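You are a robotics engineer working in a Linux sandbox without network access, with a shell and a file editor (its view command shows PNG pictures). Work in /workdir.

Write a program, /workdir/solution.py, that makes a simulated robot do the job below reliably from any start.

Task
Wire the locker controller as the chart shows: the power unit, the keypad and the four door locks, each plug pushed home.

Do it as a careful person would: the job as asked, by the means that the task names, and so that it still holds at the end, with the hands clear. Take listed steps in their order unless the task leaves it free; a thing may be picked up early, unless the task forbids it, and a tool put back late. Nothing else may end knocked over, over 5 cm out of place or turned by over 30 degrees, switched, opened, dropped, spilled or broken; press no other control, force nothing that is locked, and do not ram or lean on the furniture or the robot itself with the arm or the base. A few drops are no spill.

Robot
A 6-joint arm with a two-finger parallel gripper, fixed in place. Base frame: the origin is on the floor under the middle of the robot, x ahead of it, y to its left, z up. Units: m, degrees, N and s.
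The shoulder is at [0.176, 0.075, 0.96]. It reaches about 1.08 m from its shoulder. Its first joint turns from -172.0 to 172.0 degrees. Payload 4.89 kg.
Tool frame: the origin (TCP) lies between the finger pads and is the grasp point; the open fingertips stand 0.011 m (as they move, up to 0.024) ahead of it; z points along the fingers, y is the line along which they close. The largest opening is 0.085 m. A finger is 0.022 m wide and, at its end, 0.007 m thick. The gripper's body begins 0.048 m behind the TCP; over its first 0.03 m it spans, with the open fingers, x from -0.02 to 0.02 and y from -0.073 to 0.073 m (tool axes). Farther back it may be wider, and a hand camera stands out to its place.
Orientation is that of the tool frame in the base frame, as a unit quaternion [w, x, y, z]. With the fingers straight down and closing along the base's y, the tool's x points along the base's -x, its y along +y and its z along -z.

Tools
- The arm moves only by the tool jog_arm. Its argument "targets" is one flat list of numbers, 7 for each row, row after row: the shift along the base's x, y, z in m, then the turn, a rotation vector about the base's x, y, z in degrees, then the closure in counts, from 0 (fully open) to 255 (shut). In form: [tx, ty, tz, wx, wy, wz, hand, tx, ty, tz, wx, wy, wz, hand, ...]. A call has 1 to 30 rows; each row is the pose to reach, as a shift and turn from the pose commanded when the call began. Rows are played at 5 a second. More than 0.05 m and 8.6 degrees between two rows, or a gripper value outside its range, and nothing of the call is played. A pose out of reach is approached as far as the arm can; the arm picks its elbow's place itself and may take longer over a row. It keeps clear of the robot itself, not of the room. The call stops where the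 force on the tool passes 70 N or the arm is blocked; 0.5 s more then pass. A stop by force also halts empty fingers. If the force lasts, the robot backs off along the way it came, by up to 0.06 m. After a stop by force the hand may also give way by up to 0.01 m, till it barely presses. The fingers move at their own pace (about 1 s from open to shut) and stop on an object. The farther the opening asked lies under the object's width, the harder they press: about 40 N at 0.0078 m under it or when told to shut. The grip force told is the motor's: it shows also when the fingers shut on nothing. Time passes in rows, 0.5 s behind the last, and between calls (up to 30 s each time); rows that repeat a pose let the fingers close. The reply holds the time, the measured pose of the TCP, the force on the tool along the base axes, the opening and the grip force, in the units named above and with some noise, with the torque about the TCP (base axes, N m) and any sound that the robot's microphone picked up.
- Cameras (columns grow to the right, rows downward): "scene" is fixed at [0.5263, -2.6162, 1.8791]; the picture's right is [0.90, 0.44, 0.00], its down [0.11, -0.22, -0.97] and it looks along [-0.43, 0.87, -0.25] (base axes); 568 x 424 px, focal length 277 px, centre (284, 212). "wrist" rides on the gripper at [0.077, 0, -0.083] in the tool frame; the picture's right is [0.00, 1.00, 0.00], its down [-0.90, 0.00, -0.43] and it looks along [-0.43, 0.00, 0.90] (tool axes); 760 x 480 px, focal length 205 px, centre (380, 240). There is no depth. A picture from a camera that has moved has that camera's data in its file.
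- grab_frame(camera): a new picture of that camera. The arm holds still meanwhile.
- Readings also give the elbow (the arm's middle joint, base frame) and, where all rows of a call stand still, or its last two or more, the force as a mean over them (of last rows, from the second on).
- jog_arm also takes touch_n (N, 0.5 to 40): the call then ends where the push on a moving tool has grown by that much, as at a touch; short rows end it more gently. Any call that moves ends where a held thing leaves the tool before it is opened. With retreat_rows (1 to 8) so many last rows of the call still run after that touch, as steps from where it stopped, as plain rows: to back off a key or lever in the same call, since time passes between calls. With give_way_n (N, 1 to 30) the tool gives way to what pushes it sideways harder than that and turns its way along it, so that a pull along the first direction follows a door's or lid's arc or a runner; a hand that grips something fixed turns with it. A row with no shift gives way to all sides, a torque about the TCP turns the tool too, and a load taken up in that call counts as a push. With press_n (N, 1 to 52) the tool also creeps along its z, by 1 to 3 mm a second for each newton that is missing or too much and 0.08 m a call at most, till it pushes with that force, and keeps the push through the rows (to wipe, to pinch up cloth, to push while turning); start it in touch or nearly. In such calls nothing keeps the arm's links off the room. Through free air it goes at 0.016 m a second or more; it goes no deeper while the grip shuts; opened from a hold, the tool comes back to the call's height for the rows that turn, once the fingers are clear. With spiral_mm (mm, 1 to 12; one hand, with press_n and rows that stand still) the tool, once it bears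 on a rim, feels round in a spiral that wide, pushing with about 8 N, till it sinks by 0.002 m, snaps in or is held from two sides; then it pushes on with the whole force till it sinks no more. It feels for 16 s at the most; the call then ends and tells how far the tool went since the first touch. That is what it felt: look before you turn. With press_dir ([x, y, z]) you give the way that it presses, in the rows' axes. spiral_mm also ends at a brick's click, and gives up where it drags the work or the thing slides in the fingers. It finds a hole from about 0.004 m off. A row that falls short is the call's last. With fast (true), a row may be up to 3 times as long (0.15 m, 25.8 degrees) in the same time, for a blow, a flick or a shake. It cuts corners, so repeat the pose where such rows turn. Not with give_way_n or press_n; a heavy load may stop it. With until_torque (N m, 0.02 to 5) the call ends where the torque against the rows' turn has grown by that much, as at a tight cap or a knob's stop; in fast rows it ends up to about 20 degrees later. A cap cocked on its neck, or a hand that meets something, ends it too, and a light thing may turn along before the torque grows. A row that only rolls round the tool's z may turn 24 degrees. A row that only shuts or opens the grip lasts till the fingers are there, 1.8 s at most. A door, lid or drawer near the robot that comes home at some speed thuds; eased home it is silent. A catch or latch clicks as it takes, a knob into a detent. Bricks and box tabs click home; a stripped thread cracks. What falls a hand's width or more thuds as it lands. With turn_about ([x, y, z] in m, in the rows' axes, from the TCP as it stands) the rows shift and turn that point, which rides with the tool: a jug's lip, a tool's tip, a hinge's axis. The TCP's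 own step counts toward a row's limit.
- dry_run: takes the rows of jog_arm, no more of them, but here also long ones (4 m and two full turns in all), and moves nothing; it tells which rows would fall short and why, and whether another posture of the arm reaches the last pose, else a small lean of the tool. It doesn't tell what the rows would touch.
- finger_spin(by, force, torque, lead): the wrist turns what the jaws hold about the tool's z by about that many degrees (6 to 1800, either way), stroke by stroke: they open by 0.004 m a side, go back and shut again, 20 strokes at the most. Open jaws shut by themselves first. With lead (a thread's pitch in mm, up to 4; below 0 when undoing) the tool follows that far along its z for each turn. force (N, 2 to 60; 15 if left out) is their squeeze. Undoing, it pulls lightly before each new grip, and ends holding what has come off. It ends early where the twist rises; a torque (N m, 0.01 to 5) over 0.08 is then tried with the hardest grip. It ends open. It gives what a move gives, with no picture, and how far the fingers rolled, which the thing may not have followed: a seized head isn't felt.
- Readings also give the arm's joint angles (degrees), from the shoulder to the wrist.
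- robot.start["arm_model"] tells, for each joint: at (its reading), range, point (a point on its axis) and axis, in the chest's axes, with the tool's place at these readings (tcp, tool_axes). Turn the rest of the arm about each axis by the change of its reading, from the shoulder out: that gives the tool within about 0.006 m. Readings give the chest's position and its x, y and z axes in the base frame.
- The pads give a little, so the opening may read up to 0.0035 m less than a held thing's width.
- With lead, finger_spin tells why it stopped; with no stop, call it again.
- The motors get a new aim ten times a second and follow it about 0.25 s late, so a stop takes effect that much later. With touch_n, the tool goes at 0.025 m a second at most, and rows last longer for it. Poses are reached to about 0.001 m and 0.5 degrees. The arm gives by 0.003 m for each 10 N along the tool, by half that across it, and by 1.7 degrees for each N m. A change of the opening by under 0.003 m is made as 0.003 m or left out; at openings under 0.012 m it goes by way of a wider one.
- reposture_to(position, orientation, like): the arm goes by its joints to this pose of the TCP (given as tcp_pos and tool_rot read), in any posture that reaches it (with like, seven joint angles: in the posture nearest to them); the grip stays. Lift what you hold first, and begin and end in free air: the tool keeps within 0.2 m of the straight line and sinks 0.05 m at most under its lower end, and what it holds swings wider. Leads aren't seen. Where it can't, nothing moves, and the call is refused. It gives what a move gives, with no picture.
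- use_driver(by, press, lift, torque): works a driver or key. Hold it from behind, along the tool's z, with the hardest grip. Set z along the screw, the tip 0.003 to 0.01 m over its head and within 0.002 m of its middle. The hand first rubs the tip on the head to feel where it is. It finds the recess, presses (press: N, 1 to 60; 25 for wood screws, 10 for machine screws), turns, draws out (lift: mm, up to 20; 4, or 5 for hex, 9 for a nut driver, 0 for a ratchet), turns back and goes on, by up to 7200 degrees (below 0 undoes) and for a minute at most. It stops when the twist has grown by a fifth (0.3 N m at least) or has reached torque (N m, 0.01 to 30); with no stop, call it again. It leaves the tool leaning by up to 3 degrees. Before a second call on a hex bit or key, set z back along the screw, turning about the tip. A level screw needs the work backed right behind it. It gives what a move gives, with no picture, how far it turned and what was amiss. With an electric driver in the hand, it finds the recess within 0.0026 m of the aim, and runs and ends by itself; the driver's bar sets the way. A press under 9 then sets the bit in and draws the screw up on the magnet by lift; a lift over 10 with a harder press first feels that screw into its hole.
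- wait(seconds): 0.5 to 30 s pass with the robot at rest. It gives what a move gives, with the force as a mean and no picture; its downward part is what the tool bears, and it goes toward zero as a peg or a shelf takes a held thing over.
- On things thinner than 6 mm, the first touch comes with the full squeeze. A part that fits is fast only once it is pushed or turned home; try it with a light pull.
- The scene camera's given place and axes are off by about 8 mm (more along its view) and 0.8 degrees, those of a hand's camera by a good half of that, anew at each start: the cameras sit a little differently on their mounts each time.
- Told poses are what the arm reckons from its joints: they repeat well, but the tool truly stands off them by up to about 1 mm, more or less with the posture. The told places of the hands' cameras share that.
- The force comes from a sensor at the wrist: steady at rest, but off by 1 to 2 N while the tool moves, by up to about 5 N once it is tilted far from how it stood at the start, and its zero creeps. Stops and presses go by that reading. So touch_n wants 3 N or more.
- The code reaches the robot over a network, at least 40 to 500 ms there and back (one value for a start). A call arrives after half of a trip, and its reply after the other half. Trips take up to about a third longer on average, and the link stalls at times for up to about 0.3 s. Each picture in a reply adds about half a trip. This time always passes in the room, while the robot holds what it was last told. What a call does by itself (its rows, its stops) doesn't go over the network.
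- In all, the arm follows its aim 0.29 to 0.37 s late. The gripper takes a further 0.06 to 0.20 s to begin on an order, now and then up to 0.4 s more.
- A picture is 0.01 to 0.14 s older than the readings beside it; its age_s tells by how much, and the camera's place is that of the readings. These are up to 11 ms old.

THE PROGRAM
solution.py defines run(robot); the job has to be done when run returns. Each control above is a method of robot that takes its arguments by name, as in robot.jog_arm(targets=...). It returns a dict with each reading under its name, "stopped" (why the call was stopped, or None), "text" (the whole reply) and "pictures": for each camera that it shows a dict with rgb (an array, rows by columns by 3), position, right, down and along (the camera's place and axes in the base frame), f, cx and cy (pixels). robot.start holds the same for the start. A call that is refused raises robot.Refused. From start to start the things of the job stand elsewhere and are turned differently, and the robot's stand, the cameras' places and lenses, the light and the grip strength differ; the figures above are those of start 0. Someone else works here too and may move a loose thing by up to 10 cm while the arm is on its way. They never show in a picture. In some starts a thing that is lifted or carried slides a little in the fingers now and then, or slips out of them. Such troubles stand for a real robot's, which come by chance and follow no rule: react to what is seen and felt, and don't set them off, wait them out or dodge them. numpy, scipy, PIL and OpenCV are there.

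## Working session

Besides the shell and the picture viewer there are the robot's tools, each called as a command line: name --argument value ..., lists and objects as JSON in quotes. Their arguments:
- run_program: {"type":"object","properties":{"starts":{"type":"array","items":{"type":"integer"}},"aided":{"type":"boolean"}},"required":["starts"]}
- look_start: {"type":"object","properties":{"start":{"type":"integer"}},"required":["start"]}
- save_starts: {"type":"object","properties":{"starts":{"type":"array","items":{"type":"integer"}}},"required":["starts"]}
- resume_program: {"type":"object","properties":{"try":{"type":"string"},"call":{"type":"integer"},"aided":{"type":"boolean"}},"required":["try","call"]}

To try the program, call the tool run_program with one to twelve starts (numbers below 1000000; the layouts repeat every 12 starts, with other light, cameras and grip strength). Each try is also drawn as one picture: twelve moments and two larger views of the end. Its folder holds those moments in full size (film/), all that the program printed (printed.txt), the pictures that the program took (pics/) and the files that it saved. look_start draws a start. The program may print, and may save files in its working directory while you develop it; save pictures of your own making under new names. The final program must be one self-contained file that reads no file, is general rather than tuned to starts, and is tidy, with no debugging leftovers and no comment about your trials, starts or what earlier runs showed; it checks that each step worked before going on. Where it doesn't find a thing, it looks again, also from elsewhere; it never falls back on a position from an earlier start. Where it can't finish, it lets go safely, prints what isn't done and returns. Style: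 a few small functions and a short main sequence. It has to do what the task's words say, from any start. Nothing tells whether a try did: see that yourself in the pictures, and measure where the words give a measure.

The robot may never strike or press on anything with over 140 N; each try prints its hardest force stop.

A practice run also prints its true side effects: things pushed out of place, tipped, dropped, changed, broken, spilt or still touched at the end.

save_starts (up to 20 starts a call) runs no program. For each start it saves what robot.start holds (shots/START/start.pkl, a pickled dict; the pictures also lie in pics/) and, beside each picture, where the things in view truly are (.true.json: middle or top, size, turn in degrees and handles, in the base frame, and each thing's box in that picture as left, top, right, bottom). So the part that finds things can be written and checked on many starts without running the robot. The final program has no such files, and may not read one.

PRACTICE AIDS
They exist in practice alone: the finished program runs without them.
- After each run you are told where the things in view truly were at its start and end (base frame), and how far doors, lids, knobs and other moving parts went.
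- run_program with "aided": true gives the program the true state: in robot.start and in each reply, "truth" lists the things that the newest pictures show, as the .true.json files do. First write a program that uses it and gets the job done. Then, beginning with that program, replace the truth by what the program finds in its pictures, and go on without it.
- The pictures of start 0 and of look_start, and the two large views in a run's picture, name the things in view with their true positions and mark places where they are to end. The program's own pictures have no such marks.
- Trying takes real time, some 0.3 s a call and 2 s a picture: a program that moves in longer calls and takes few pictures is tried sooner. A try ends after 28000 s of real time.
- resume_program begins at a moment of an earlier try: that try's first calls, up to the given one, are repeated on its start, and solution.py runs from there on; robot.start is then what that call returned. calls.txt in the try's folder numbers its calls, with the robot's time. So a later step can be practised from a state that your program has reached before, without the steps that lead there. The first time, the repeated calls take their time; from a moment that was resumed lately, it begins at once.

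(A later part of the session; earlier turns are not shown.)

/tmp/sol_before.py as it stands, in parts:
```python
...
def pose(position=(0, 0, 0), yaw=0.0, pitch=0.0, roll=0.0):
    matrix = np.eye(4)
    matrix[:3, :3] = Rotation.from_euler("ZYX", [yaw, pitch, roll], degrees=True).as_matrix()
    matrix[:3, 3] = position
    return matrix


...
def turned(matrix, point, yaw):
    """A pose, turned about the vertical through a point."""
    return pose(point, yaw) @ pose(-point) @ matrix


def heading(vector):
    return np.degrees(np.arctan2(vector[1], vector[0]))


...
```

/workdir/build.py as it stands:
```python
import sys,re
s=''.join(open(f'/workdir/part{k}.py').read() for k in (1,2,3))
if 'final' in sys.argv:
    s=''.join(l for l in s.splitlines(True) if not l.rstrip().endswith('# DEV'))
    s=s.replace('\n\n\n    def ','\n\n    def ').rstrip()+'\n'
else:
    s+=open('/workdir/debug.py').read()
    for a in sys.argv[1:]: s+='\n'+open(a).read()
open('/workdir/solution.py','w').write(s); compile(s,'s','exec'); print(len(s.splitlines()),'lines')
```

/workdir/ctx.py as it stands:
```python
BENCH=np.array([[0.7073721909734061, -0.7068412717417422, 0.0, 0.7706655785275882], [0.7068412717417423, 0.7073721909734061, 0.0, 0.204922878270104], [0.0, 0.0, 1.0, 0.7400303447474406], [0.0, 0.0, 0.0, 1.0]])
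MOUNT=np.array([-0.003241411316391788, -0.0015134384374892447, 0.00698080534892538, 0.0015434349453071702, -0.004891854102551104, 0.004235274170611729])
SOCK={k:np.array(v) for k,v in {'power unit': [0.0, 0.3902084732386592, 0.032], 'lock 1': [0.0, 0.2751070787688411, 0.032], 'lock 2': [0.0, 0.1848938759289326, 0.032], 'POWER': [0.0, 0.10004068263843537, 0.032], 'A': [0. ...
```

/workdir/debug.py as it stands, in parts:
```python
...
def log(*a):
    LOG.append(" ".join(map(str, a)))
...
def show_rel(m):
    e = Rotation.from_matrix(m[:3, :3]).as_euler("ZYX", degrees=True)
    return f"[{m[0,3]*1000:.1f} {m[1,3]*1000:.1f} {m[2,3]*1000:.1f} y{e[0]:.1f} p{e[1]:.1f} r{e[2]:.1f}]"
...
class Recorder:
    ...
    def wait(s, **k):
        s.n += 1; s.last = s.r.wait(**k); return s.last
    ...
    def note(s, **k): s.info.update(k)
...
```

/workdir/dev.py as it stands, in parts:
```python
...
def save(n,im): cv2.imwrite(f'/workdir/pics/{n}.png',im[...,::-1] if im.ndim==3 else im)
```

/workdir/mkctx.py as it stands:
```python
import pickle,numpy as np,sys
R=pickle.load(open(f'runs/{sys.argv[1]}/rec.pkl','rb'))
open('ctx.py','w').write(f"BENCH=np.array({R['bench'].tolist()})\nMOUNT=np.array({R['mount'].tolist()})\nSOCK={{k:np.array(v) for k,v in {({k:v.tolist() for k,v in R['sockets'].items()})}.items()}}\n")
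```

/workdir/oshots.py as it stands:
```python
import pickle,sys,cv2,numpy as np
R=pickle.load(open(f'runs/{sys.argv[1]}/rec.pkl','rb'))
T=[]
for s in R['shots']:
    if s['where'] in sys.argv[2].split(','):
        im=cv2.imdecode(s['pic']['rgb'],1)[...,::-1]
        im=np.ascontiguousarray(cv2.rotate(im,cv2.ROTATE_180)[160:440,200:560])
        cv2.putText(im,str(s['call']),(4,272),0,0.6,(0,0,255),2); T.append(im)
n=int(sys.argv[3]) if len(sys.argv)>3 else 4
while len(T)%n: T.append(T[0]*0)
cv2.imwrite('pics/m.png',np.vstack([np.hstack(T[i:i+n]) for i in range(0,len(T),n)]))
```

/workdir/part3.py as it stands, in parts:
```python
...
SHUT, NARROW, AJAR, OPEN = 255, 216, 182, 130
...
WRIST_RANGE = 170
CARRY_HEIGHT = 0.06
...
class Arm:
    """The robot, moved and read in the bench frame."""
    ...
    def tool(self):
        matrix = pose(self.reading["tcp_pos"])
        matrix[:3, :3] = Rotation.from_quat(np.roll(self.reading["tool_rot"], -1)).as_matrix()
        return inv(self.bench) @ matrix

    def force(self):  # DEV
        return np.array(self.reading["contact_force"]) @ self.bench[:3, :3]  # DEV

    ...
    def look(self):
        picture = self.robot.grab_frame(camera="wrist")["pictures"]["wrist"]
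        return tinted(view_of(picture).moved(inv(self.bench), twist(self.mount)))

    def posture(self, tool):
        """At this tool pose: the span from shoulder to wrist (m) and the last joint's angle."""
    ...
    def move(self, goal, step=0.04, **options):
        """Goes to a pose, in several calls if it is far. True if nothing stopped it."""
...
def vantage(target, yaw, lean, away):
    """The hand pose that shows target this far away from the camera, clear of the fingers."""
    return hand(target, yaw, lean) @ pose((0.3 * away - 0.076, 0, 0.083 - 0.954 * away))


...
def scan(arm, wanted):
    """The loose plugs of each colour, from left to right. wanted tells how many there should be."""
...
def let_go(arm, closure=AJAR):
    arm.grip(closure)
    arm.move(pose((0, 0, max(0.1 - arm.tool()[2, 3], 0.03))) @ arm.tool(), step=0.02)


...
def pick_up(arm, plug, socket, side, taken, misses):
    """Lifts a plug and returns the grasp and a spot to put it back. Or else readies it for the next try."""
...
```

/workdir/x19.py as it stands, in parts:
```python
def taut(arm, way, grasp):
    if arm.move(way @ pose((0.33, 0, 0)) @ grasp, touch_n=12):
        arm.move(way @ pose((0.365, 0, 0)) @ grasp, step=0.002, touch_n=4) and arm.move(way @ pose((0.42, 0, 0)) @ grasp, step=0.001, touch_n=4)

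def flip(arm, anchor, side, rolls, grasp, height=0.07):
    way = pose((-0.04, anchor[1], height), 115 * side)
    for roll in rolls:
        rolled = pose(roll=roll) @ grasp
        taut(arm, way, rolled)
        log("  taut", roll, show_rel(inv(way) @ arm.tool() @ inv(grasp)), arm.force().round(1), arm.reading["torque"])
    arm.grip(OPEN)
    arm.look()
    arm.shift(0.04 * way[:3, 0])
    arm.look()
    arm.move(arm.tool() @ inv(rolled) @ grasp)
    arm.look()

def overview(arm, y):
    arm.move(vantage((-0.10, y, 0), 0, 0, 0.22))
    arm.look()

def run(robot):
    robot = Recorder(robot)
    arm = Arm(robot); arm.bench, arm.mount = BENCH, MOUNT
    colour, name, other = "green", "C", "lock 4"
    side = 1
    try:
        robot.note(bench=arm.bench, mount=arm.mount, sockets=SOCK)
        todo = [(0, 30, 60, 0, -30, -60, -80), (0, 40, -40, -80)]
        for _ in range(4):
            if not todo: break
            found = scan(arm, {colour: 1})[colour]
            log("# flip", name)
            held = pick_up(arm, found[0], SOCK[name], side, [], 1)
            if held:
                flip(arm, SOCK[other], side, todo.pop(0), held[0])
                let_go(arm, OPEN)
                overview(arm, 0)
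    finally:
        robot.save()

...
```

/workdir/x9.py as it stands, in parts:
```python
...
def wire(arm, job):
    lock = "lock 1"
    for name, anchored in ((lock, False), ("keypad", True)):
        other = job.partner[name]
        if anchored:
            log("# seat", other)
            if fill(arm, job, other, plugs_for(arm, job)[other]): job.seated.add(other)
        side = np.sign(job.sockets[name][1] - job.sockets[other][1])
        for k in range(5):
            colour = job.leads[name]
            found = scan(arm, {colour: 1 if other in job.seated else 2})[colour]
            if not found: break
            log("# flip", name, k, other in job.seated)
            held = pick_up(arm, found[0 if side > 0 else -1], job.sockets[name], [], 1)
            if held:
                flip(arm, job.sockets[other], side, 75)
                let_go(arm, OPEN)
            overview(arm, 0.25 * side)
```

View /workdir/pics/m.png

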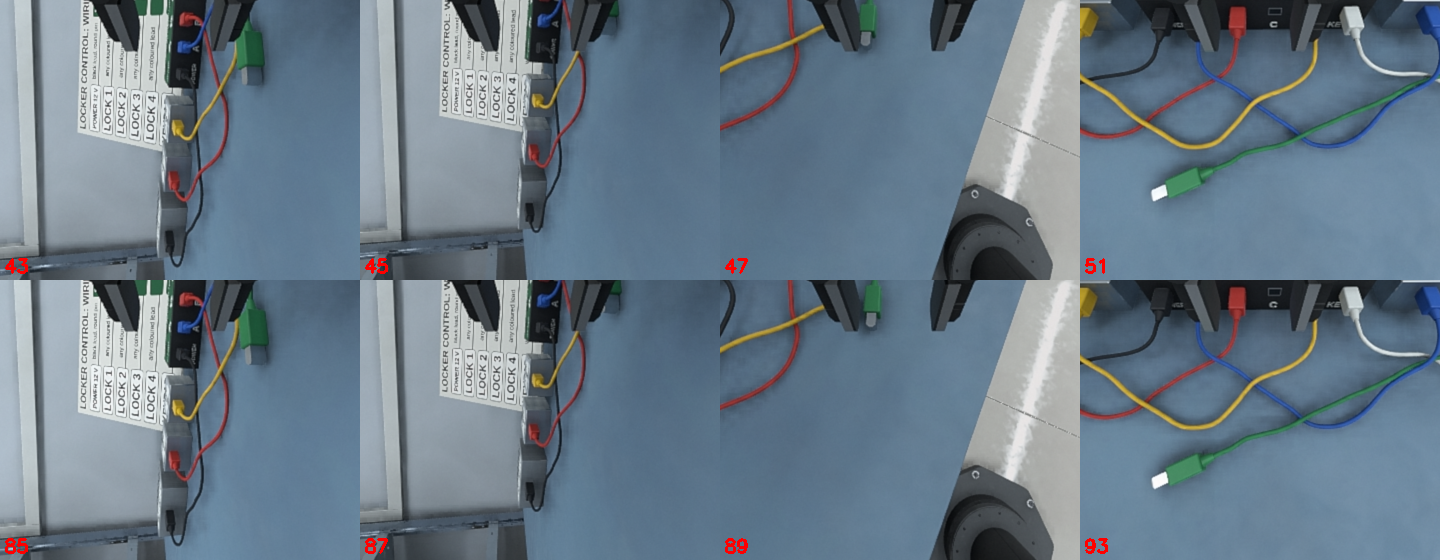

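```bash
cd /workdir && sed -i 's/todo = .*/todo = [(80,), (80,), (80,), (80,)]/; s/for _ in range(4)/for _ in range(6)/' x19.py && python3 build.py ctx.py x19.py
```

```text
1120 lines
```

resume_program --try "057_start518410" --call 407 --aided true

```text
start 518410: the program ran to its end; ended at 1280 s after 129 calls; force stops 0; side effects: none; picture: runs/066_start518410/film.png
truly, at the start (base frame, m): black lead middle [0.549, 0.37, 0.743]; black plug middle [0.42, 0.503, 0.747], turned 44.0 degrees; black plug middle [0.677, 0.235, 0.747], turned -136.0 degrees; white lead middle [0.842, -0.005, 0.743]; white plug middle [0.722, 0.135, 0.747], turned 40.0 degrees; white plug middle [0.962, -0.147, 0.747], turned -140.0 degrees; red lead middle [0.492, 0.305, 0.743]; red plug middle [0.359, 0.438, 0.747], turned 45.0 degrees; red plug middle [0.623, 0.172, 0.747], turned -135.0 degrees; yellow lead middle [0.401, 0.214, 0.743]; yellow plug middle [0.528, 0.077, 0.747], turned -137.0 degrees; green lead middle [0.908, -0.089, 0.745]; green plug middle [0.736, -0.008, 0.747], turned 57.0 degrees; green plug middle [1.051, -0.211, 0.747], turned -123.0 degrees; blue lead middle [0.816, -0.072, 0.743]; blue plug middle [0.707, 0.08, 0.747], turned 35.0 degrees
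truly, at the end (base frame, m): black lead middle [0.545, 0.325, 0.76]; black plug middle [0.485, 0.471, 0.772], turned -44.0 degrees; black plug middle [0.69, 0.266, 0.771], turned -45.0 degrees; white lead middle [0.891, -0.022, 0.759]; white plug middle [0.831, 0.124, 0.772], turned -43.0 degrees; white plug middle [1.036, -0.081, 0.772], turned -46.0 degrees; red lead middle [0.603, 0.245, 0.756]; red plug middle [0.567, 0.391, 0.772], turned -44.0 degrees; red plug middle [0.748, 0.21, 0.772], turned -46.0 degrees; yellow lead middle [0.659, 0.182, 0.758]; yellow plug middle [0.631, 0.327, 0.772], turned -45.0 degrees; green lead middle [0.781, 0.036, 0.757]; green plug middle [0.594, 0.072, 0.749], turned 0.0 degrees; green plug middle [0.955, 0.002, 0.772], turned -47.0 degrees; blue lead middle [0.749, 0.093, 0.757]; blue plug middle [0.893, 0.065, 0.772], turned -46.0 degrees
failures 0
```

```bash
cd /workdir && grep -E "width|taut|heard|both" runs/066_start518410/log.txt | cut -c1-120; python3 oshots.py 066_start518410 overview 4
```

```text
  both green(-222,-51,-152d s0.60) [-222.1 -51.2 2.8 y-152.1 p11.5 r0.0] 0.0 truth [0.4 -0.2 0.1 y-92 t79]
  width 0.0149 [-0.7 -0.4  1. ]
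  taut 80 [367.7 -0.7 -1.0 y0.3 p0.4 r79.8] [-2.2 -5.7 -4.4] [-0.3, 0.14, 0.23]
  both green(-232,18,142d s0.52) [-231.9 18.0 0.0 y141.9 p0.0 r0.0] 0.0 truth [-0.6 -0.4 0.5 y-10 t90]
  width 0.0149 [-1.4 -0.1  0.9]
  taut 80 [362.2 -0.6 -0.7 y-0.2 p0.2 r79.9] [-3.5 -1.9 -3.6] [-0.29, 0.14, 0.19]
  both green(-249,-17,-16d s0.48) [-248.6 -17.2 2.5 y-16.0 p1.3 r0.0] 0.0 truth [-1.5 -0.1 -2.0 y-168 t90]
  width 0.0152 [-0.2 -1.2  1.1]
  taut 80 [335.4 42.5 -5.6 y-70.1 p2.4 r35.5] [ 3.2 -8.8 -1.4] [-0.06, -0.5, -0.4]
  both green(-219,14,-168d s0.52) [-219.4 13.9 0.0 y-167.7 p0.0 r0.0] 0.0 truth [-0.6 -0.2 0.5 y180 t90]
  width 0.0152 [-1.1 -0.8  0.9]
  taut 80 [367.0 -0.3 -0.1 y0.5 p0.1 r80.0] [-2.3 -5.  -4.3] [-0.32, 0.16, 0.3]
```

View /workdir/pics/m.png

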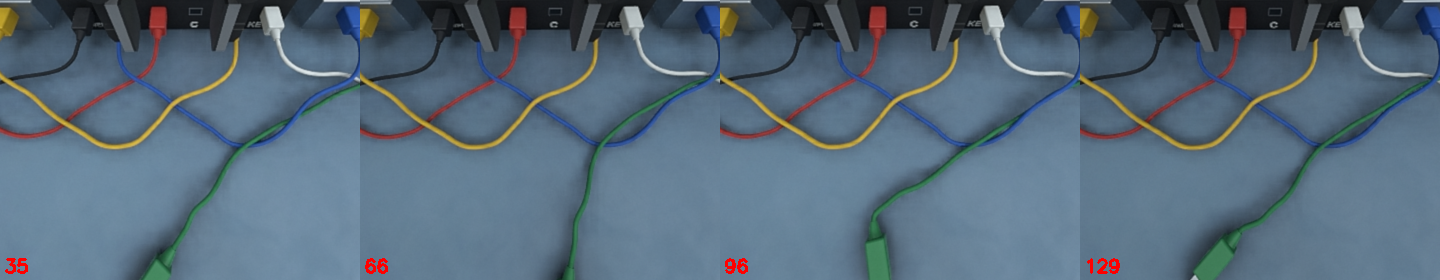

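```bash
cd /workdir && python3 - <<'EOF'
s=open('x19.py').read()
a=s.index('def flip'); b=s.index('def overview')
s=s[:a]+'''def flip(arm, anchor, side, roll, grasp, height=0.05):
    rolled = pose(roll=roll) @ grasp
    arm.move(pose((-0.04, anchor[1], height), 140) @ pose((0.3, 0, 0)) @ grasp, touch_n=12)
    for bearing in (178, 150, 120):
        way = pose((-0.04, anchor[1], height), bearing * side)
        taut(arm, way, rolled)
        log("  taut", roll, show_rel(inv(way) @ arm.tool() @ inv(grasp)), arm.force().round(1))
    arm.move(way @ pose((0.35, 0, 0)) @ grasp, touch_n=12)

'''+s[b:]
s=s.replace("todo = [(80,), (80,), (80,), (80,)]","todo = [-60, 60, 0]").replace("range(6)","range(5)").replace("vantage((-0.10, y, 0), 0, 0, 0.22)","vantage((-0.16, y, 0), 0, 0, 0.2)")
open('x20.py','w').write(s)
EOF
python3 build.py ctx.py x20.py
```

```text
1116 lines
```

resume_program --try "057_start518410" --call 407 --aided true

```text
start 518410: the program ran to its end; ended at 1270 s after 93 calls; force stops 0; side effects: none; picture: runs/067_start518410/film.png
truly, at the start (base frame, m): black lead middle [0.549, 0.37, 0.743]; black plug middle [0.42, 0.503, 0.747], turned 44.0 degrees; black plug middle [0.677, 0.235, 0.747], turned -136.0 degrees; white lead middle [0.842, -0.005, 0.743]; white plug middle [0.722, 0.135, 0.747], turned 40.0 degrees; white plug middle [0.962, -0.147, 0.747], turned -140.0 degrees; red lead middle [0.492, 0.305, 0.743]; red plug middle [0.359, 0.438, 0.747], turned 45.0 degrees; red plug middle [0.623, 0.172, 0.747], turned -135.0 degrees; yellow lead middle [0.401, 0.214, 0.743]; yellow plug middle [0.528, 0.077, 0.747], turned -137.0 degrees; green lead middle [0.908, -0.089, 0.745]; green plug middle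 [0.736, -0.008, 0.747], turned 57.0 degrees; green plug middle [1.051, -0.211, 0.747], turned -123.0 degrees; blue lead middle [0.816, -0.072, 0.743]; blue plug middle [0.707, 0.08, 0.747], turned 35.0 degrees
truly, at the end (base frame, m): black lead middle [0.545, 0.325, 0.76]; black plug middle [0.485, 0.471, 0.772], turned -44.0 degrees; white lead middle [0.891, -0.022, 0.758]; white plug middle [1.036, -0.081, 0.772], turned -46.0 degrees; red lead middle [0.603, 0.245, 0.756]; red plug middle [0.567, 0.391, 0.772], turned -44.0 degrees; red plug middle [0.748, 0.21, 0.772], turned -45.0 degrees; yellow lead middle [0.659, 0.183, 0.757]; yellow plug middle [0.631, 0.327, 0.772], turned -45.0 degrees; yellow plug middle [0.804, 0.154, 0.772], turned -46.0 degrees; green lead middle [0.78, 0.028, 0.755]; green plug middle [0.597, 0.089, 0.748], turned 21.0 degrees; green plug middle [0.956, 0.002, 0.772], turned -47.0 degrees; blue lead middle [0.773, 0.088, 0.759]; blue plug middle [0.72, 0.238, 0.772], turned -43.0 degrees; blue plug middle [0.893, 0.065, 0.772], turned -43.0 degrees
failures 0
```

```bash
cd /workdir && grep -E "width|taut|heard|both" runs/067_start518410/log.txt | cut -c1-120; python3 oshots.py 067_start518410 overview 3
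```

```text
  both green(-222,-51,-152d s0.56) [-221.7 -51.0 2.7 y-152.3 p11.2 r0.0] 0.0 truth [0.8 -0.2 0.2 y-92 t79]
  width 0.0152 [-1.4 -0.8  1.2]
  taut -60 [332.9 -38.6 -1.4 y-2.5 p0.8 r-57.3] [ 5.9  4.  -1.7]
  taut -60 [353.0 -0.3 -1.0 y0.0 p0.1 r-59.9] [3.1 2.4 0.3]
  taut -60 [367.7 0.4 0.8 y-0.4 p0.5 r-60.2] [ 3.5 -1.9  0.6]
  both green(-183,46,99d s0.49) [-183.4 46.1 0.0 y99.1 p0.0 r0.0] 0.0 truth [0.5 1.3 0.5 y-51 t90]
  width 0.0152 [-0.8  1.3  0.8]
  taut 60 [325.8 -1.5 -0.2 y1.1 p0.5 r59.9] [ 5.9 -1.  -0.1]
  taut 60 [350.8 0.6 1.0 y-0.5 p-0.4 r60.0] [-0.8 -2.3 -1.5]
  taut 60 [367.6 0.3 -0.2 y0.4 p0.2 r59.8] [-1.9 -4.5 -1.7]
  both green(-202,40,108d s0.50) [-202.1 39.7 0.0 y107.5 p0.0 r0.0] 0.0 truth [-0.1 0.9 0.5 y-40 t90]
  width 0.0149 [-1.5 -0.1  1.2]
  taut 0 [327.1 -1.3 -0.1 y0.2 p0.8 r-0.4] [5.  1.9 0.1]
  taut 0 [352.1 0.6 0.4 y0.1 p-0.5 r-0.0] [ 0.5 -0.9  0.3]
  taut 0 [367.7 0.3 1.4 y-0.1 p0.3 r0.1] [ 0.8 -2.7  0. ]
```

View /workdir/pics/m.png

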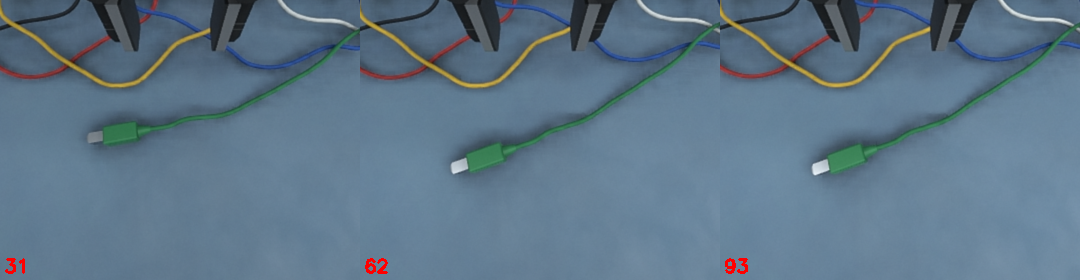

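```bash
cd /workdir && cat > x21.py <<'EOF'
def flip(arm, anchor, side, grasp):
    place = (-0.15, anchor[1] + side * 0.15, 0.12)
    arm.move(pose(place, heading((arm.tool() @ inv(grasp))[:, 0])) @ grasp, touch_n=12)
    log("  start", show_rel(arm.tool() @ inv(grasp)), round(arm.posture(arm.tool())[1]))
    sense = np.sign(arm.posture(arm.tool())[1])
    arm.move(pose(place, -60) @ grasp, touch_n=12)
    way = pose((-0.04, anchor[1], CARRY_HEIGHT), 115 * side)
    def at(k):
        tool = way @ pose((k, 0, 0)) @ grasp
        return turned(tool, tool[:3, 3], arm.posture(tool)[1] + sense * 168)
    arm.move(pose((0, 0, 0.06)) @ at(0.18), touch_n=12)
    if arm.move(at(0.30), touch_n=12):
        arm.move(at(0.42), step=0.002, touch_n=4)
    log("  taut", show_rel(inv(way) @ arm.tool() @ inv(grasp)), arm.force().round(1), round(arm.posture(arm.tool())[1]))
    arm.look()

def overview(arm, y):
    arm.move(vantage((-0.16, y, 0), 0, 0, 0.2))
    arm.look()

def run(robot):
    global way_round
    robot = Recorder(robot)
    arm = Arm(robot); arm.bench, arm.mount = BENCH, MOUNT
    colour, name, other = "green", "C", "lock 4"
    side = 1
    try:
        robot.note(bench=arm.bench, mount=arm.mount, sockets=SOCK)
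        n = 0
        for _ in range(8):
            if n == 5: break
            found = scan(arm, {colour: 1})[colour]
            log("# flip", name)
            way_round = (lambda *a: pose(yaw=180)) if n == 0 else (lambda *a: pose())
            held = pick_up(arm, found[0], SOCK[name], side, [], 1)
            if held:
                (flip if n else straighten)(arm, SOCK[other], side, held[0]); n += 1
                let_go(arm, OPEN)
                overview(arm, 0)
    finally:
        robot.save()
EOF
python3 build.py ctx.py x21.py
```

```text
1119 lines
```

resume_program --try "057_start518410" --call 407 --aided true

```text
start 518410: the program ran to its end; ended at 1410 s after 154 calls; force stops 0; side effects: none; picture: runs/068_start518410/film.png
truly, at the start (base frame, m): black lead middle [0.549, 0.37, 0.743]; black plug middle [0.42, 0.503, 0.747], turned 44.0 degrees; black plug middle [0.677, 0.235, 0.747], turned -136.0 degrees; white lead middle [0.842, -0.005, 0.743]; white plug middle [0.722, 0.135, 0.747], turned 40.0 degrees; white plug middle [0.962, -0.147, 0.747], turned -140.0 degrees; red lead middle [0.492, 0.305, 0.743]; red plug middle [0.359, 0.438, 0.747], turned 45.0 degrees; red plug middle [0.623, 0.172, 0.747], turned -135.0 degrees; yellow lead middle [0.401, 0.214, 0.743]; yellow plug middle [0.528, 0.077, 0.747], turned -137.0 degrees; green lead middle [0.908, -0.089, 0.745]; green plug middle [0.736, -0.008, 0.747], turned 57.0 degrees; green plug middle [1.051, -0.211, 0.747], turned -123.0 degrees; blue lead middle [0.816, -0.072, 0.743]; blue plug middle [0.707, 0.08, 0.747], turned 35.0 degrees
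truly, at the end (base frame, m): black lead middle [0.545, 0.325, 0.76]; black plug middle [0.485, 0.471, 0.772], turned -44.0 degrees; white lead middle [0.893, -0.02, 0.755]; white plug middle [1.036, -0.081, 0.772], turned -46.0 degrees; red lead middle [0.603, 0.245, 0.755]; red plug middle [0.567, 0.391, 0.772], turned -45.0 degrees; red plug middle [0.748, 0.21, 0.772], turned -46.0 degrees; yellow lead middle [0.659, 0.182, 0.759]; yellow plug middle [0.631, 0.327, 0.772], turned -45.0 degrees; yellow plug middle [0.804, 0.154, 0.772], turned -46.0 degrees; green lead middle [0.783, 0.035, 0.754]; green plug middle [0.619, 0.123, 0.747], turned 36.0 degrees; green plug middle [0.956, 0.002, 0.772], turned -47.0 degrees; blue lead middle [0.748, 0.094, 0.756]; blue plug middle [0.72, 0.238, 0.772], turned -44.0 degrees; blue plug middle [0.892, 0.065, 0.772], turned -46.0 degrees
failures 0
```

```bash
cd /workdir && grep -E "width|taut|heard|both|start" runs/068_start518410/log.txt | cut -c1-120; python3 oshots.py 068_start518410 overview 5
```

```text
  both green(-222,-51,-152d s0.58) [-221.6 -51.0 2.7 y-151.9 p11.3 r-0.0] 0.0 truth [0.9 -0.3 0.2 y-92 t79]
  width 0.0152 [-1.  -1.3  0.5]
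  both green(-153,56,118d s0.49) [-153.0 55.6 0.7 y117.6 p3.0 r0.0] 0.0 truth [0.5 0.7 0.8 y-90 t87]
  width 0.0149 [-0.5  0.5  1.1]
  start [-149.9 -125.6 120.2 y114.1 p0.2 r0.1] -170
  taut [362.4 2.7 0.4 y27.8 p0.1 r0.0] [ 0.2 -3.5  0.4] 170
  both green(-200,36,117d s0.47) [-200.3 36.0 1.9 y116.7 p-7.9 r0.0] 0.0 truth [0.1 0.3 0.3 y-90 t96]
  width 0.0149 [-1.5  0.8  0.8]
  start [-149.4 -124.7 120.4 y114.1 p0.1 r0.1] -170
  taut [362.0 2.3 1.1 y27.8 p0.3 r0.3] [ 0.6 -3.9  0.9] 170
  both green(-165,48,84d s0.67) [-165.0 48.0 0.0 y84.2 p0.0 r0.0] 0.0 truth [0.4 1.1 -0.5 y180 t90]
  width 0.0158 [-0.7  1.3  1.3]
  start [-150.5 -125.2 120.4 y84.4 p0.0 r0.1] -142
  taut [361.8 2.1 0.9 y28.1 p0.1 r-0.0] [-0.1 -2.4  0.3] 170
  both green(-169,46,85d s0.42) [-168.8 46.3 0.0 y84.6 p0.0 r0.0] 0.0 truth [-0.7 -0.0 1.5 y-2 t90]
  width 0.0149 [-0.4 -0.   1.5]
  start [-149.4 -125.3 119.7 y84.5 p-0.0 r0.0] -142
  taut [362.5 2.4 0.9 y28.0 p0.2 r0.1] [ 0.2 -3.9  0.1] 170
```

View /workdir/pics/m.png

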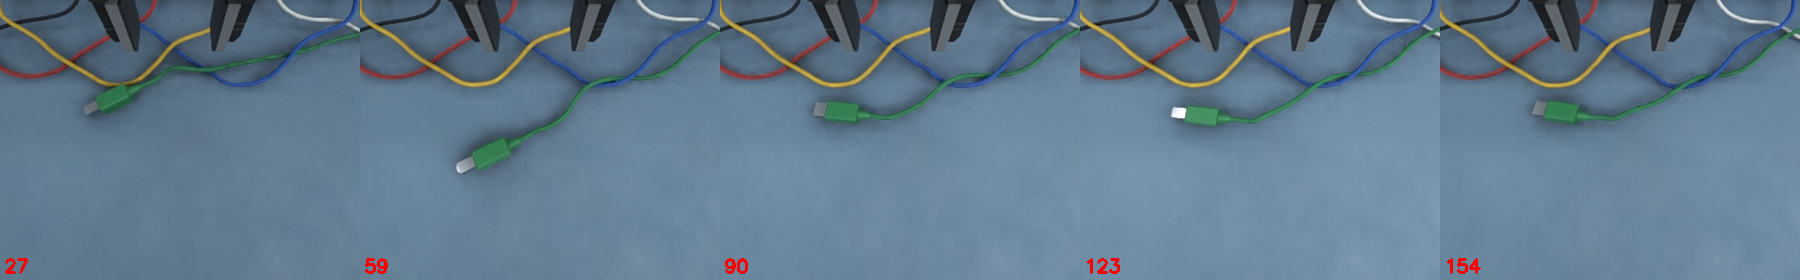

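```bash
cd /workdir && python3 mkctx.py 062_start310 && cat > x21.py <<'EOF'
def wind_round(arm, anchor, side, grasp):
    way = pose((-0.04, anchor[1], CARRY_HEIGHT), 110 * side)
    slack = pose((-0.06, 0, 0.06)) @ way @ pose((0.17, 0, 0)) @ grasp
    arm.move(slack, touch_n=10)
    angle = arm.posture(arm.tool())[1]
    turn = angle + np.sign(angle) * (WRIST_RANGE - 8)
    grasp = pose(yaw=turn) @ grasp
    arm.move(turned(slack, slack[:3, 3], turn), touch_n=10)
    if arm.move(way @ pose((0.24, 0, 0)) @ grasp, touch_n=10):
        arm.move(way @ pose((0.42, 0, 0)) @ grasp, step=0.002, touch_n=3.5)
    log("  taut", round(angle), round(turn), show_rel(inv(way) @ arm.tool() @ inv(grasp)), arm.force().round(1), round(arm.posture(arm.tool())[1]))

def overview(arm, y):
    arm.move(vantage((-0.14, y, 0), 0, 0, 0.22))
    arm.look()

def run(robot):
    global way_round
    robot = Recorder(robot)
    arm = Arm(robot); arm.bench, arm.mount = BENCH, MOUNT
    colour, name, other = "red", "B", "lock 1"
    side = -1
    try:
        robot.note(bench=arm.bench, mount=arm.mount, sockets=SOCK)
        n = 0
        for _ in range(14):
            if n == 10: break
            found = scan(arm, {colour: 1})[colour]
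            log("# flip", name)
            if n == 4: way_round = lambda *a: pose(yaw=180)
            held = pick_up(arm, found[0], SOCK[name], side, [], 1)
            if held:
                wind_round(arm, SOCK[other], side, held[0]); n += 1
                let_go(arm, OPEN)
                overview(arm, 0.05)
    finally:
        robot.save()
EOF
python3 build.py ctx.py x21.py; grep -n -m3 "" runs/062_start310/calls.txt >/dev/null
```

```text
1115 lines
```

resume_program --try "062_start310" --call 226 --aided true

```text
start 310: the program ran to its end; ended at 1818 s after 435 calls; force stops 0; side effects: none; picture: runs/069_start310/film.png
truly, at the start (base frame, m): black lead middle [0.549, 0.37, 0.743]; black plug middle [0.677, 0.235, 0.747], turned -136.0 degrees; white lead middle [0.842, -0.005, 0.743]; white plug middle [0.722, 0.135, 0.747], turned 40.0 degrees; white plug middle [0.962, -0.147, 0.747], turned -140.0 degrees; red lead middle [0.492, 0.305, 0.743]; red plug middle [0.623, 0.172, 0.747], turned -135.0 degrees; yellow lead middle [0.401, 0.214, 0.743]; yellow plug middle [0.528, 0.077, 0.747], turned -137.0 degrees; green lead middle [0.908, -0.089, 0.745]; green plug middle [0.736, -0.008, 0.747], turned 57.0 degrees; green plug middle [1.051, -0.211, 0.747], turned -123.0 degrees; blue lead middle [0.816, -0.072, 0.743]; blue plug middle [0.707, 0.08, 0.747], turned 35.0 degrees; blue plug middle [0.924, -0.226, 0.747], turned -145.0 degrees
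truly, at the end (base frame, m): black lead middle [0.549, 0.37, 0.743]; black plug middle [0.42, 0.503, 0.747], turned 44.0 degrees; black plug middle [0.677, 0.235, 0.747], turned -136.0 degrees; white lead middle [0.842, -0.005, 0.743]; white plug middle [0.721, 0.135, 0.747], turned 40.0 degrees; white plug middle [0.962, -0.147, 0.747], turned -140.0 degrees; red lead middle [0.613, 0.232, 0.758]; red plug middle [0.568, 0.39, 0.772], turned -43.0 degrees; red plug middle [0.681, 0.11, 0.752], turned 105.0 degrees; yellow lead middle [0.4, 0.213, 0.743]; yellow plug middle [0.528, 0.077, 0.747], turned -133.0 degrees; green lead middle [0.908, -0.089, 0.745]; green plug middle [0.736, -0.008, 0.747], turned 57.0 degrees; blue lead middle [0.817, -0.072, 0.743]; blue plug middle [0.71, 0.08, 0.747], turned 35.0 degrees; wiring chart middle [0.86, 0.435, 0.873], turned -41.0 degrees
failures 0
```

```bash
cd /workdir && grep -E "width|taut|heard|both" runs/069_start310/log.txt | sed -E 's/\) \[.*truth/) /' | cut -c1-100 | tr '\n' ';' | sed 's/both/\n/g; s/  */ /g'; python3 oshots.py 069_start310 overview 5
```

```text
 
 red(-182,111,-56d s0.75) [0.2 0.1 -0.5 y0 t90]; width 0.016 [ 1.8 0.8 -0.3]; taut 74 236 [364.6 4.2 -1.2 y127.1 p-0.1 r0.4] [2.3 4.1 0. ] 57; 
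 red(-171,-39,-83d s0.68) [0.8 1.4 -0.6 y1 t90]; width 0.0172 [2.3 0.4 0.4]; taut 74 236 [362.9 5.3 -0.7 y132.8 p-0.0 r0.1] [ 2.1 3.5 -0.2] 51; 
 red(-188,-31,-85d s0.40) [0.1 0.4 0.4 y0 t90]; width 0.0168 [-1.1 1.3 5.5]; taut 74 236 [364.5 4.5 -1.2 y127.9 p-0.3 r0.4] [2.4 4. 0.1] 56; 
 red(-158,-39,-73d s0.63) [-0.1 0.3 1.5 y-90 t87]; width 0.0 [0.6 1.3 1.6]; width 0.002 [ 2. -0. 0.4]; 
 red(-193,14,-49d s0.67) [0.7 0.1 0.5 y-124 t90]; width 0.0148 [1.8 1.6 0.8]; taut 75 237 [363.7 5.4 0.1 y131.2 p0.0 r0.2] [ 2.1 3.3 -0.5] 52; 
 red(-159,-39,-76d s0.45) [-1.2 0.6 2.5 y-178 t90]; width 0.0 [1.8 0.8 0.7]; width 0.002 [1.6 0.1 0.5]; 
 red(-195,15,-53d s0.69) [-0.4 -0.2 1.2 y-90 t82]; width 0.0152 [0.7 0.3 0.6]; taut -106 -268 [333.0 0.3 -0.7 y-0.2 p0.1 r-0.2] [ 3.4 4.2 -0.4] 145; heard thud call 203; 
 red(-158,-9,171d s0.41) [-10.0 -0.4 7.5 y20 t70]; width 0.0216 [ 0.2 -0.2 1.2]; width 0.0024 [1. 0.3 0.6]; 
 red(-144,30,-171d s0.52) [-2.1 0.3 1.5 y2 t90]; width 0.0148 [0.7 0.1 1.3]; taut -106 -268 [333.3 0.3 -0.6 y-0.4 p-0.1 r-0.0] [ 3.5 4.3 -0.7] 145; 
 red(-114,-36,-27d s0.78) [-15.4 3.0 19.5 y13 t119]; width 0.0 [2.5 1.8 1.8]; width 0.0028 [0.7 0.3 1. ]; 
 red(-220,41,165d s0.80) [-0.1 0.5 -0.5 y-180 t90]; width 0.016 [ 1. -0. 1.]; taut -105 -267 [307.9 -0.5 -0.8 y-0.3 p-0.1 r0.1] [ 3.6 3.9 -0.9] 146; 
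 red(-109,-7,-34d s0.24) [-2.5 0.3 3.5 y-160 t108]; width 0.022 [ 1.5 1.1 -0.1]; width 0.0032 [1.5 0.5 0.5]; 
 red(-142,65,-7d s0.31) [0.9 -0.3 0.1 y177 t90]; width 0.0216 [ 2.4 1.4 -0.3]; width 0.0032 [1.4 0.3 0. ]; 
 red(-236,122,-48d s0.39) [0.5 1.6 0.1 y-176 t90]; width 0.0172 [2.3 1.3 1.6]; taut -106 -268 [309.6 0.7 -0.7 y-0.1 p-0.1 r-0.1] [ 2.8 3.9 -0.4] 147; heard thud call 431;
```

View /workdir/pics/m.png

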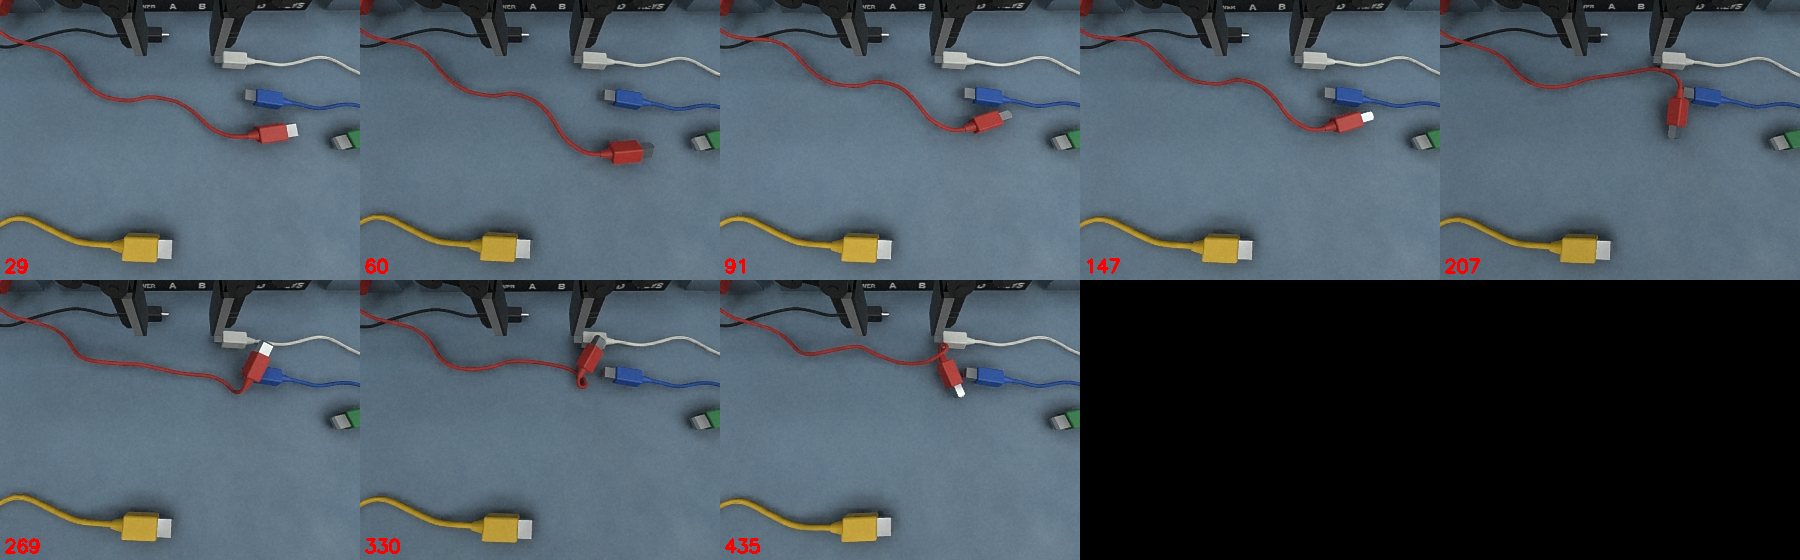

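```bash
cd /workdir && python3 mkctx.py 058_start518410 && cat > x22.py <<'EOF'
def flip(arm, anchor, side, roll, grasp):
    way = pose((-0.04, anchor[1], 0.07), 112 * side)
    rolled = pose(roll=roll) @ grasp
    arm.move(way @ pose((0.30, 0, 0)) @ grasp, touch_n=12)
    arm.move(way @ pose((0.35, 0, 0)) @ rolled, touch_n=12)
    for _ in range(3): arm.robot.wait(seconds=30)
    arm.move(way @ pose((0.35, 0, 0)) @ grasp, touch_n=12)
    arm.move(way @ pose((0.35, 0, -0.05)) @ grasp, touch_n=12)

def overview(arm, y):
    arm.move(vantage((-0.17, y, 0), 0, 0, 0.15))
    arm.look()

def run(robot):
    robot = Recorder(robot)
    arm = Arm(robot); arm.bench, arm.mount = BENCH, MOUNT
    colour, name, other = "green", "C", "lock 4"
    side = 1
    try:
        robot.note(bench=arm.bench, mount=arm.mount, sockets=SOCK)
        todo = [80, 80, -80, -80]
        for _ in range(7):
            if not todo: break
            found = scan(arm, {colour: 1})[colour]
            log("# flip", name)
            held = pick_up(arm, found[0], SOCK[name], side, [], 1)
            if held:
                flip(arm, SOCK[other], side, todo.pop(0), held[0])
                let_go(arm, OPEN)
                overview(arm, 0.02)
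    finally:
        robot.save()

def way_round(*a): return pose(yaw=180)
EOF
python3 build.py ctx.py x22.py
```

```text
1112 lines
```

resume_program --try "057_start518410" --call 407 --aided true

```text
start 518410: the program ran to its end; ended at 1637 s after 124 calls; force stops 0; side effects: none; picture: runs/070_start518410/film.png
truly, at the start (base frame, m): black lead middle [0.549, 0.37, 0.743]; black plug middle [0.42, 0.503, 0.747], turned 44.0 degrees; black plug middle [0.677, 0.235, 0.747], turned -136.0 degrees; white lead middle [0.842, -0.005, 0.743]; white plug middle [0.722, 0.135, 0.747], turned 40.0 degrees; white plug middle [0.962, -0.147, 0.747], turned -140.0 degrees; red lead middle [0.492, 0.305, 0.743]; red plug middle [0.359, 0.438, 0.747], turned 45.0 degrees; red plug middle [0.623, 0.172, 0.747], turned -135.0 degrees; yellow lead middle [0.401, 0.214, 0.743]; yellow plug middle [0.528, 0.077, 0.747], turned -137.0 degrees; green lead middle [0.908, -0.089, 0.745]; green plug middle [0.736, -0.008, 0.747], turned 57.0 degrees; green plug middle [1.051, -0.211, 0.747], turned -123.0 degrees; blue lead middle [0.816, -0.072, 0.743]; blue plug middle [0.707, 0.08, 0.747], turned 35.0 degrees
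truly, at the end (base frame, m): black lead middle [0.545, 0.325, 0.76]; white lead middle [0.891, -0.022, 0.759]; red lead middle [0.603, 0.245, 0.756]; red plug middle [0.567, 0.391, 0.772], turned -45.0 degrees; red plug middle [0.748, 0.21, 0.772], turned -46.0 degrees; yellow lead middle [0.659, 0.182, 0.76]; green lead middle [0.79, 0.035, 0.755]; green plug middle [0.622, 0.112, 0.749], turned -10.0 degrees; green plug middle [0.956, 0.002, 0.772], turned -47.0 degrees; blue lead middle [0.748, 0.094, 0.757]; blue plug middle [0.72, 0.238, 0.772], turned -44.0 degrees; blue plug middle [0.892, 0.065, 0.772], turned -46.0 degrees; wiring chart middle [0.86, 0.435, 0.873], turned -41.0 degrees
failures 0
```

```bash
cd /workdir && grep -E "width|taut|heard|both" runs/070_start518410/log.txt | sed -E 's/\) \[.*truth/) /' | cut -c1-100 | tr '\n' ';' | sed 's/both/\n/g; s/  */ /g'; python3 oshots.py 070_start518410 overview 4
```

```text
 
 green(-222,-51,-152d s0.59) [0.3 -0.1 0.2 y-92 t79]; width 0.0152 [-1.2 -0.5 1.4]; 
 green(-169,36,125d s0.54) [0.2 0.7 0.0 y-89 t84]; width 0.0152 [-0.6 0.1 1.2]; 
 green(-168,37,124d s0.53) [0.9 1.2 0.0 y-88 t84]; width 0.0152 [-0.4 -0.3 1.1]; 
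 green(-170,37,126d s0.51) [-0.7 1.1 -0.2 y-89 t83]; width 0.0152 [-1. -0.1 1.2];
```

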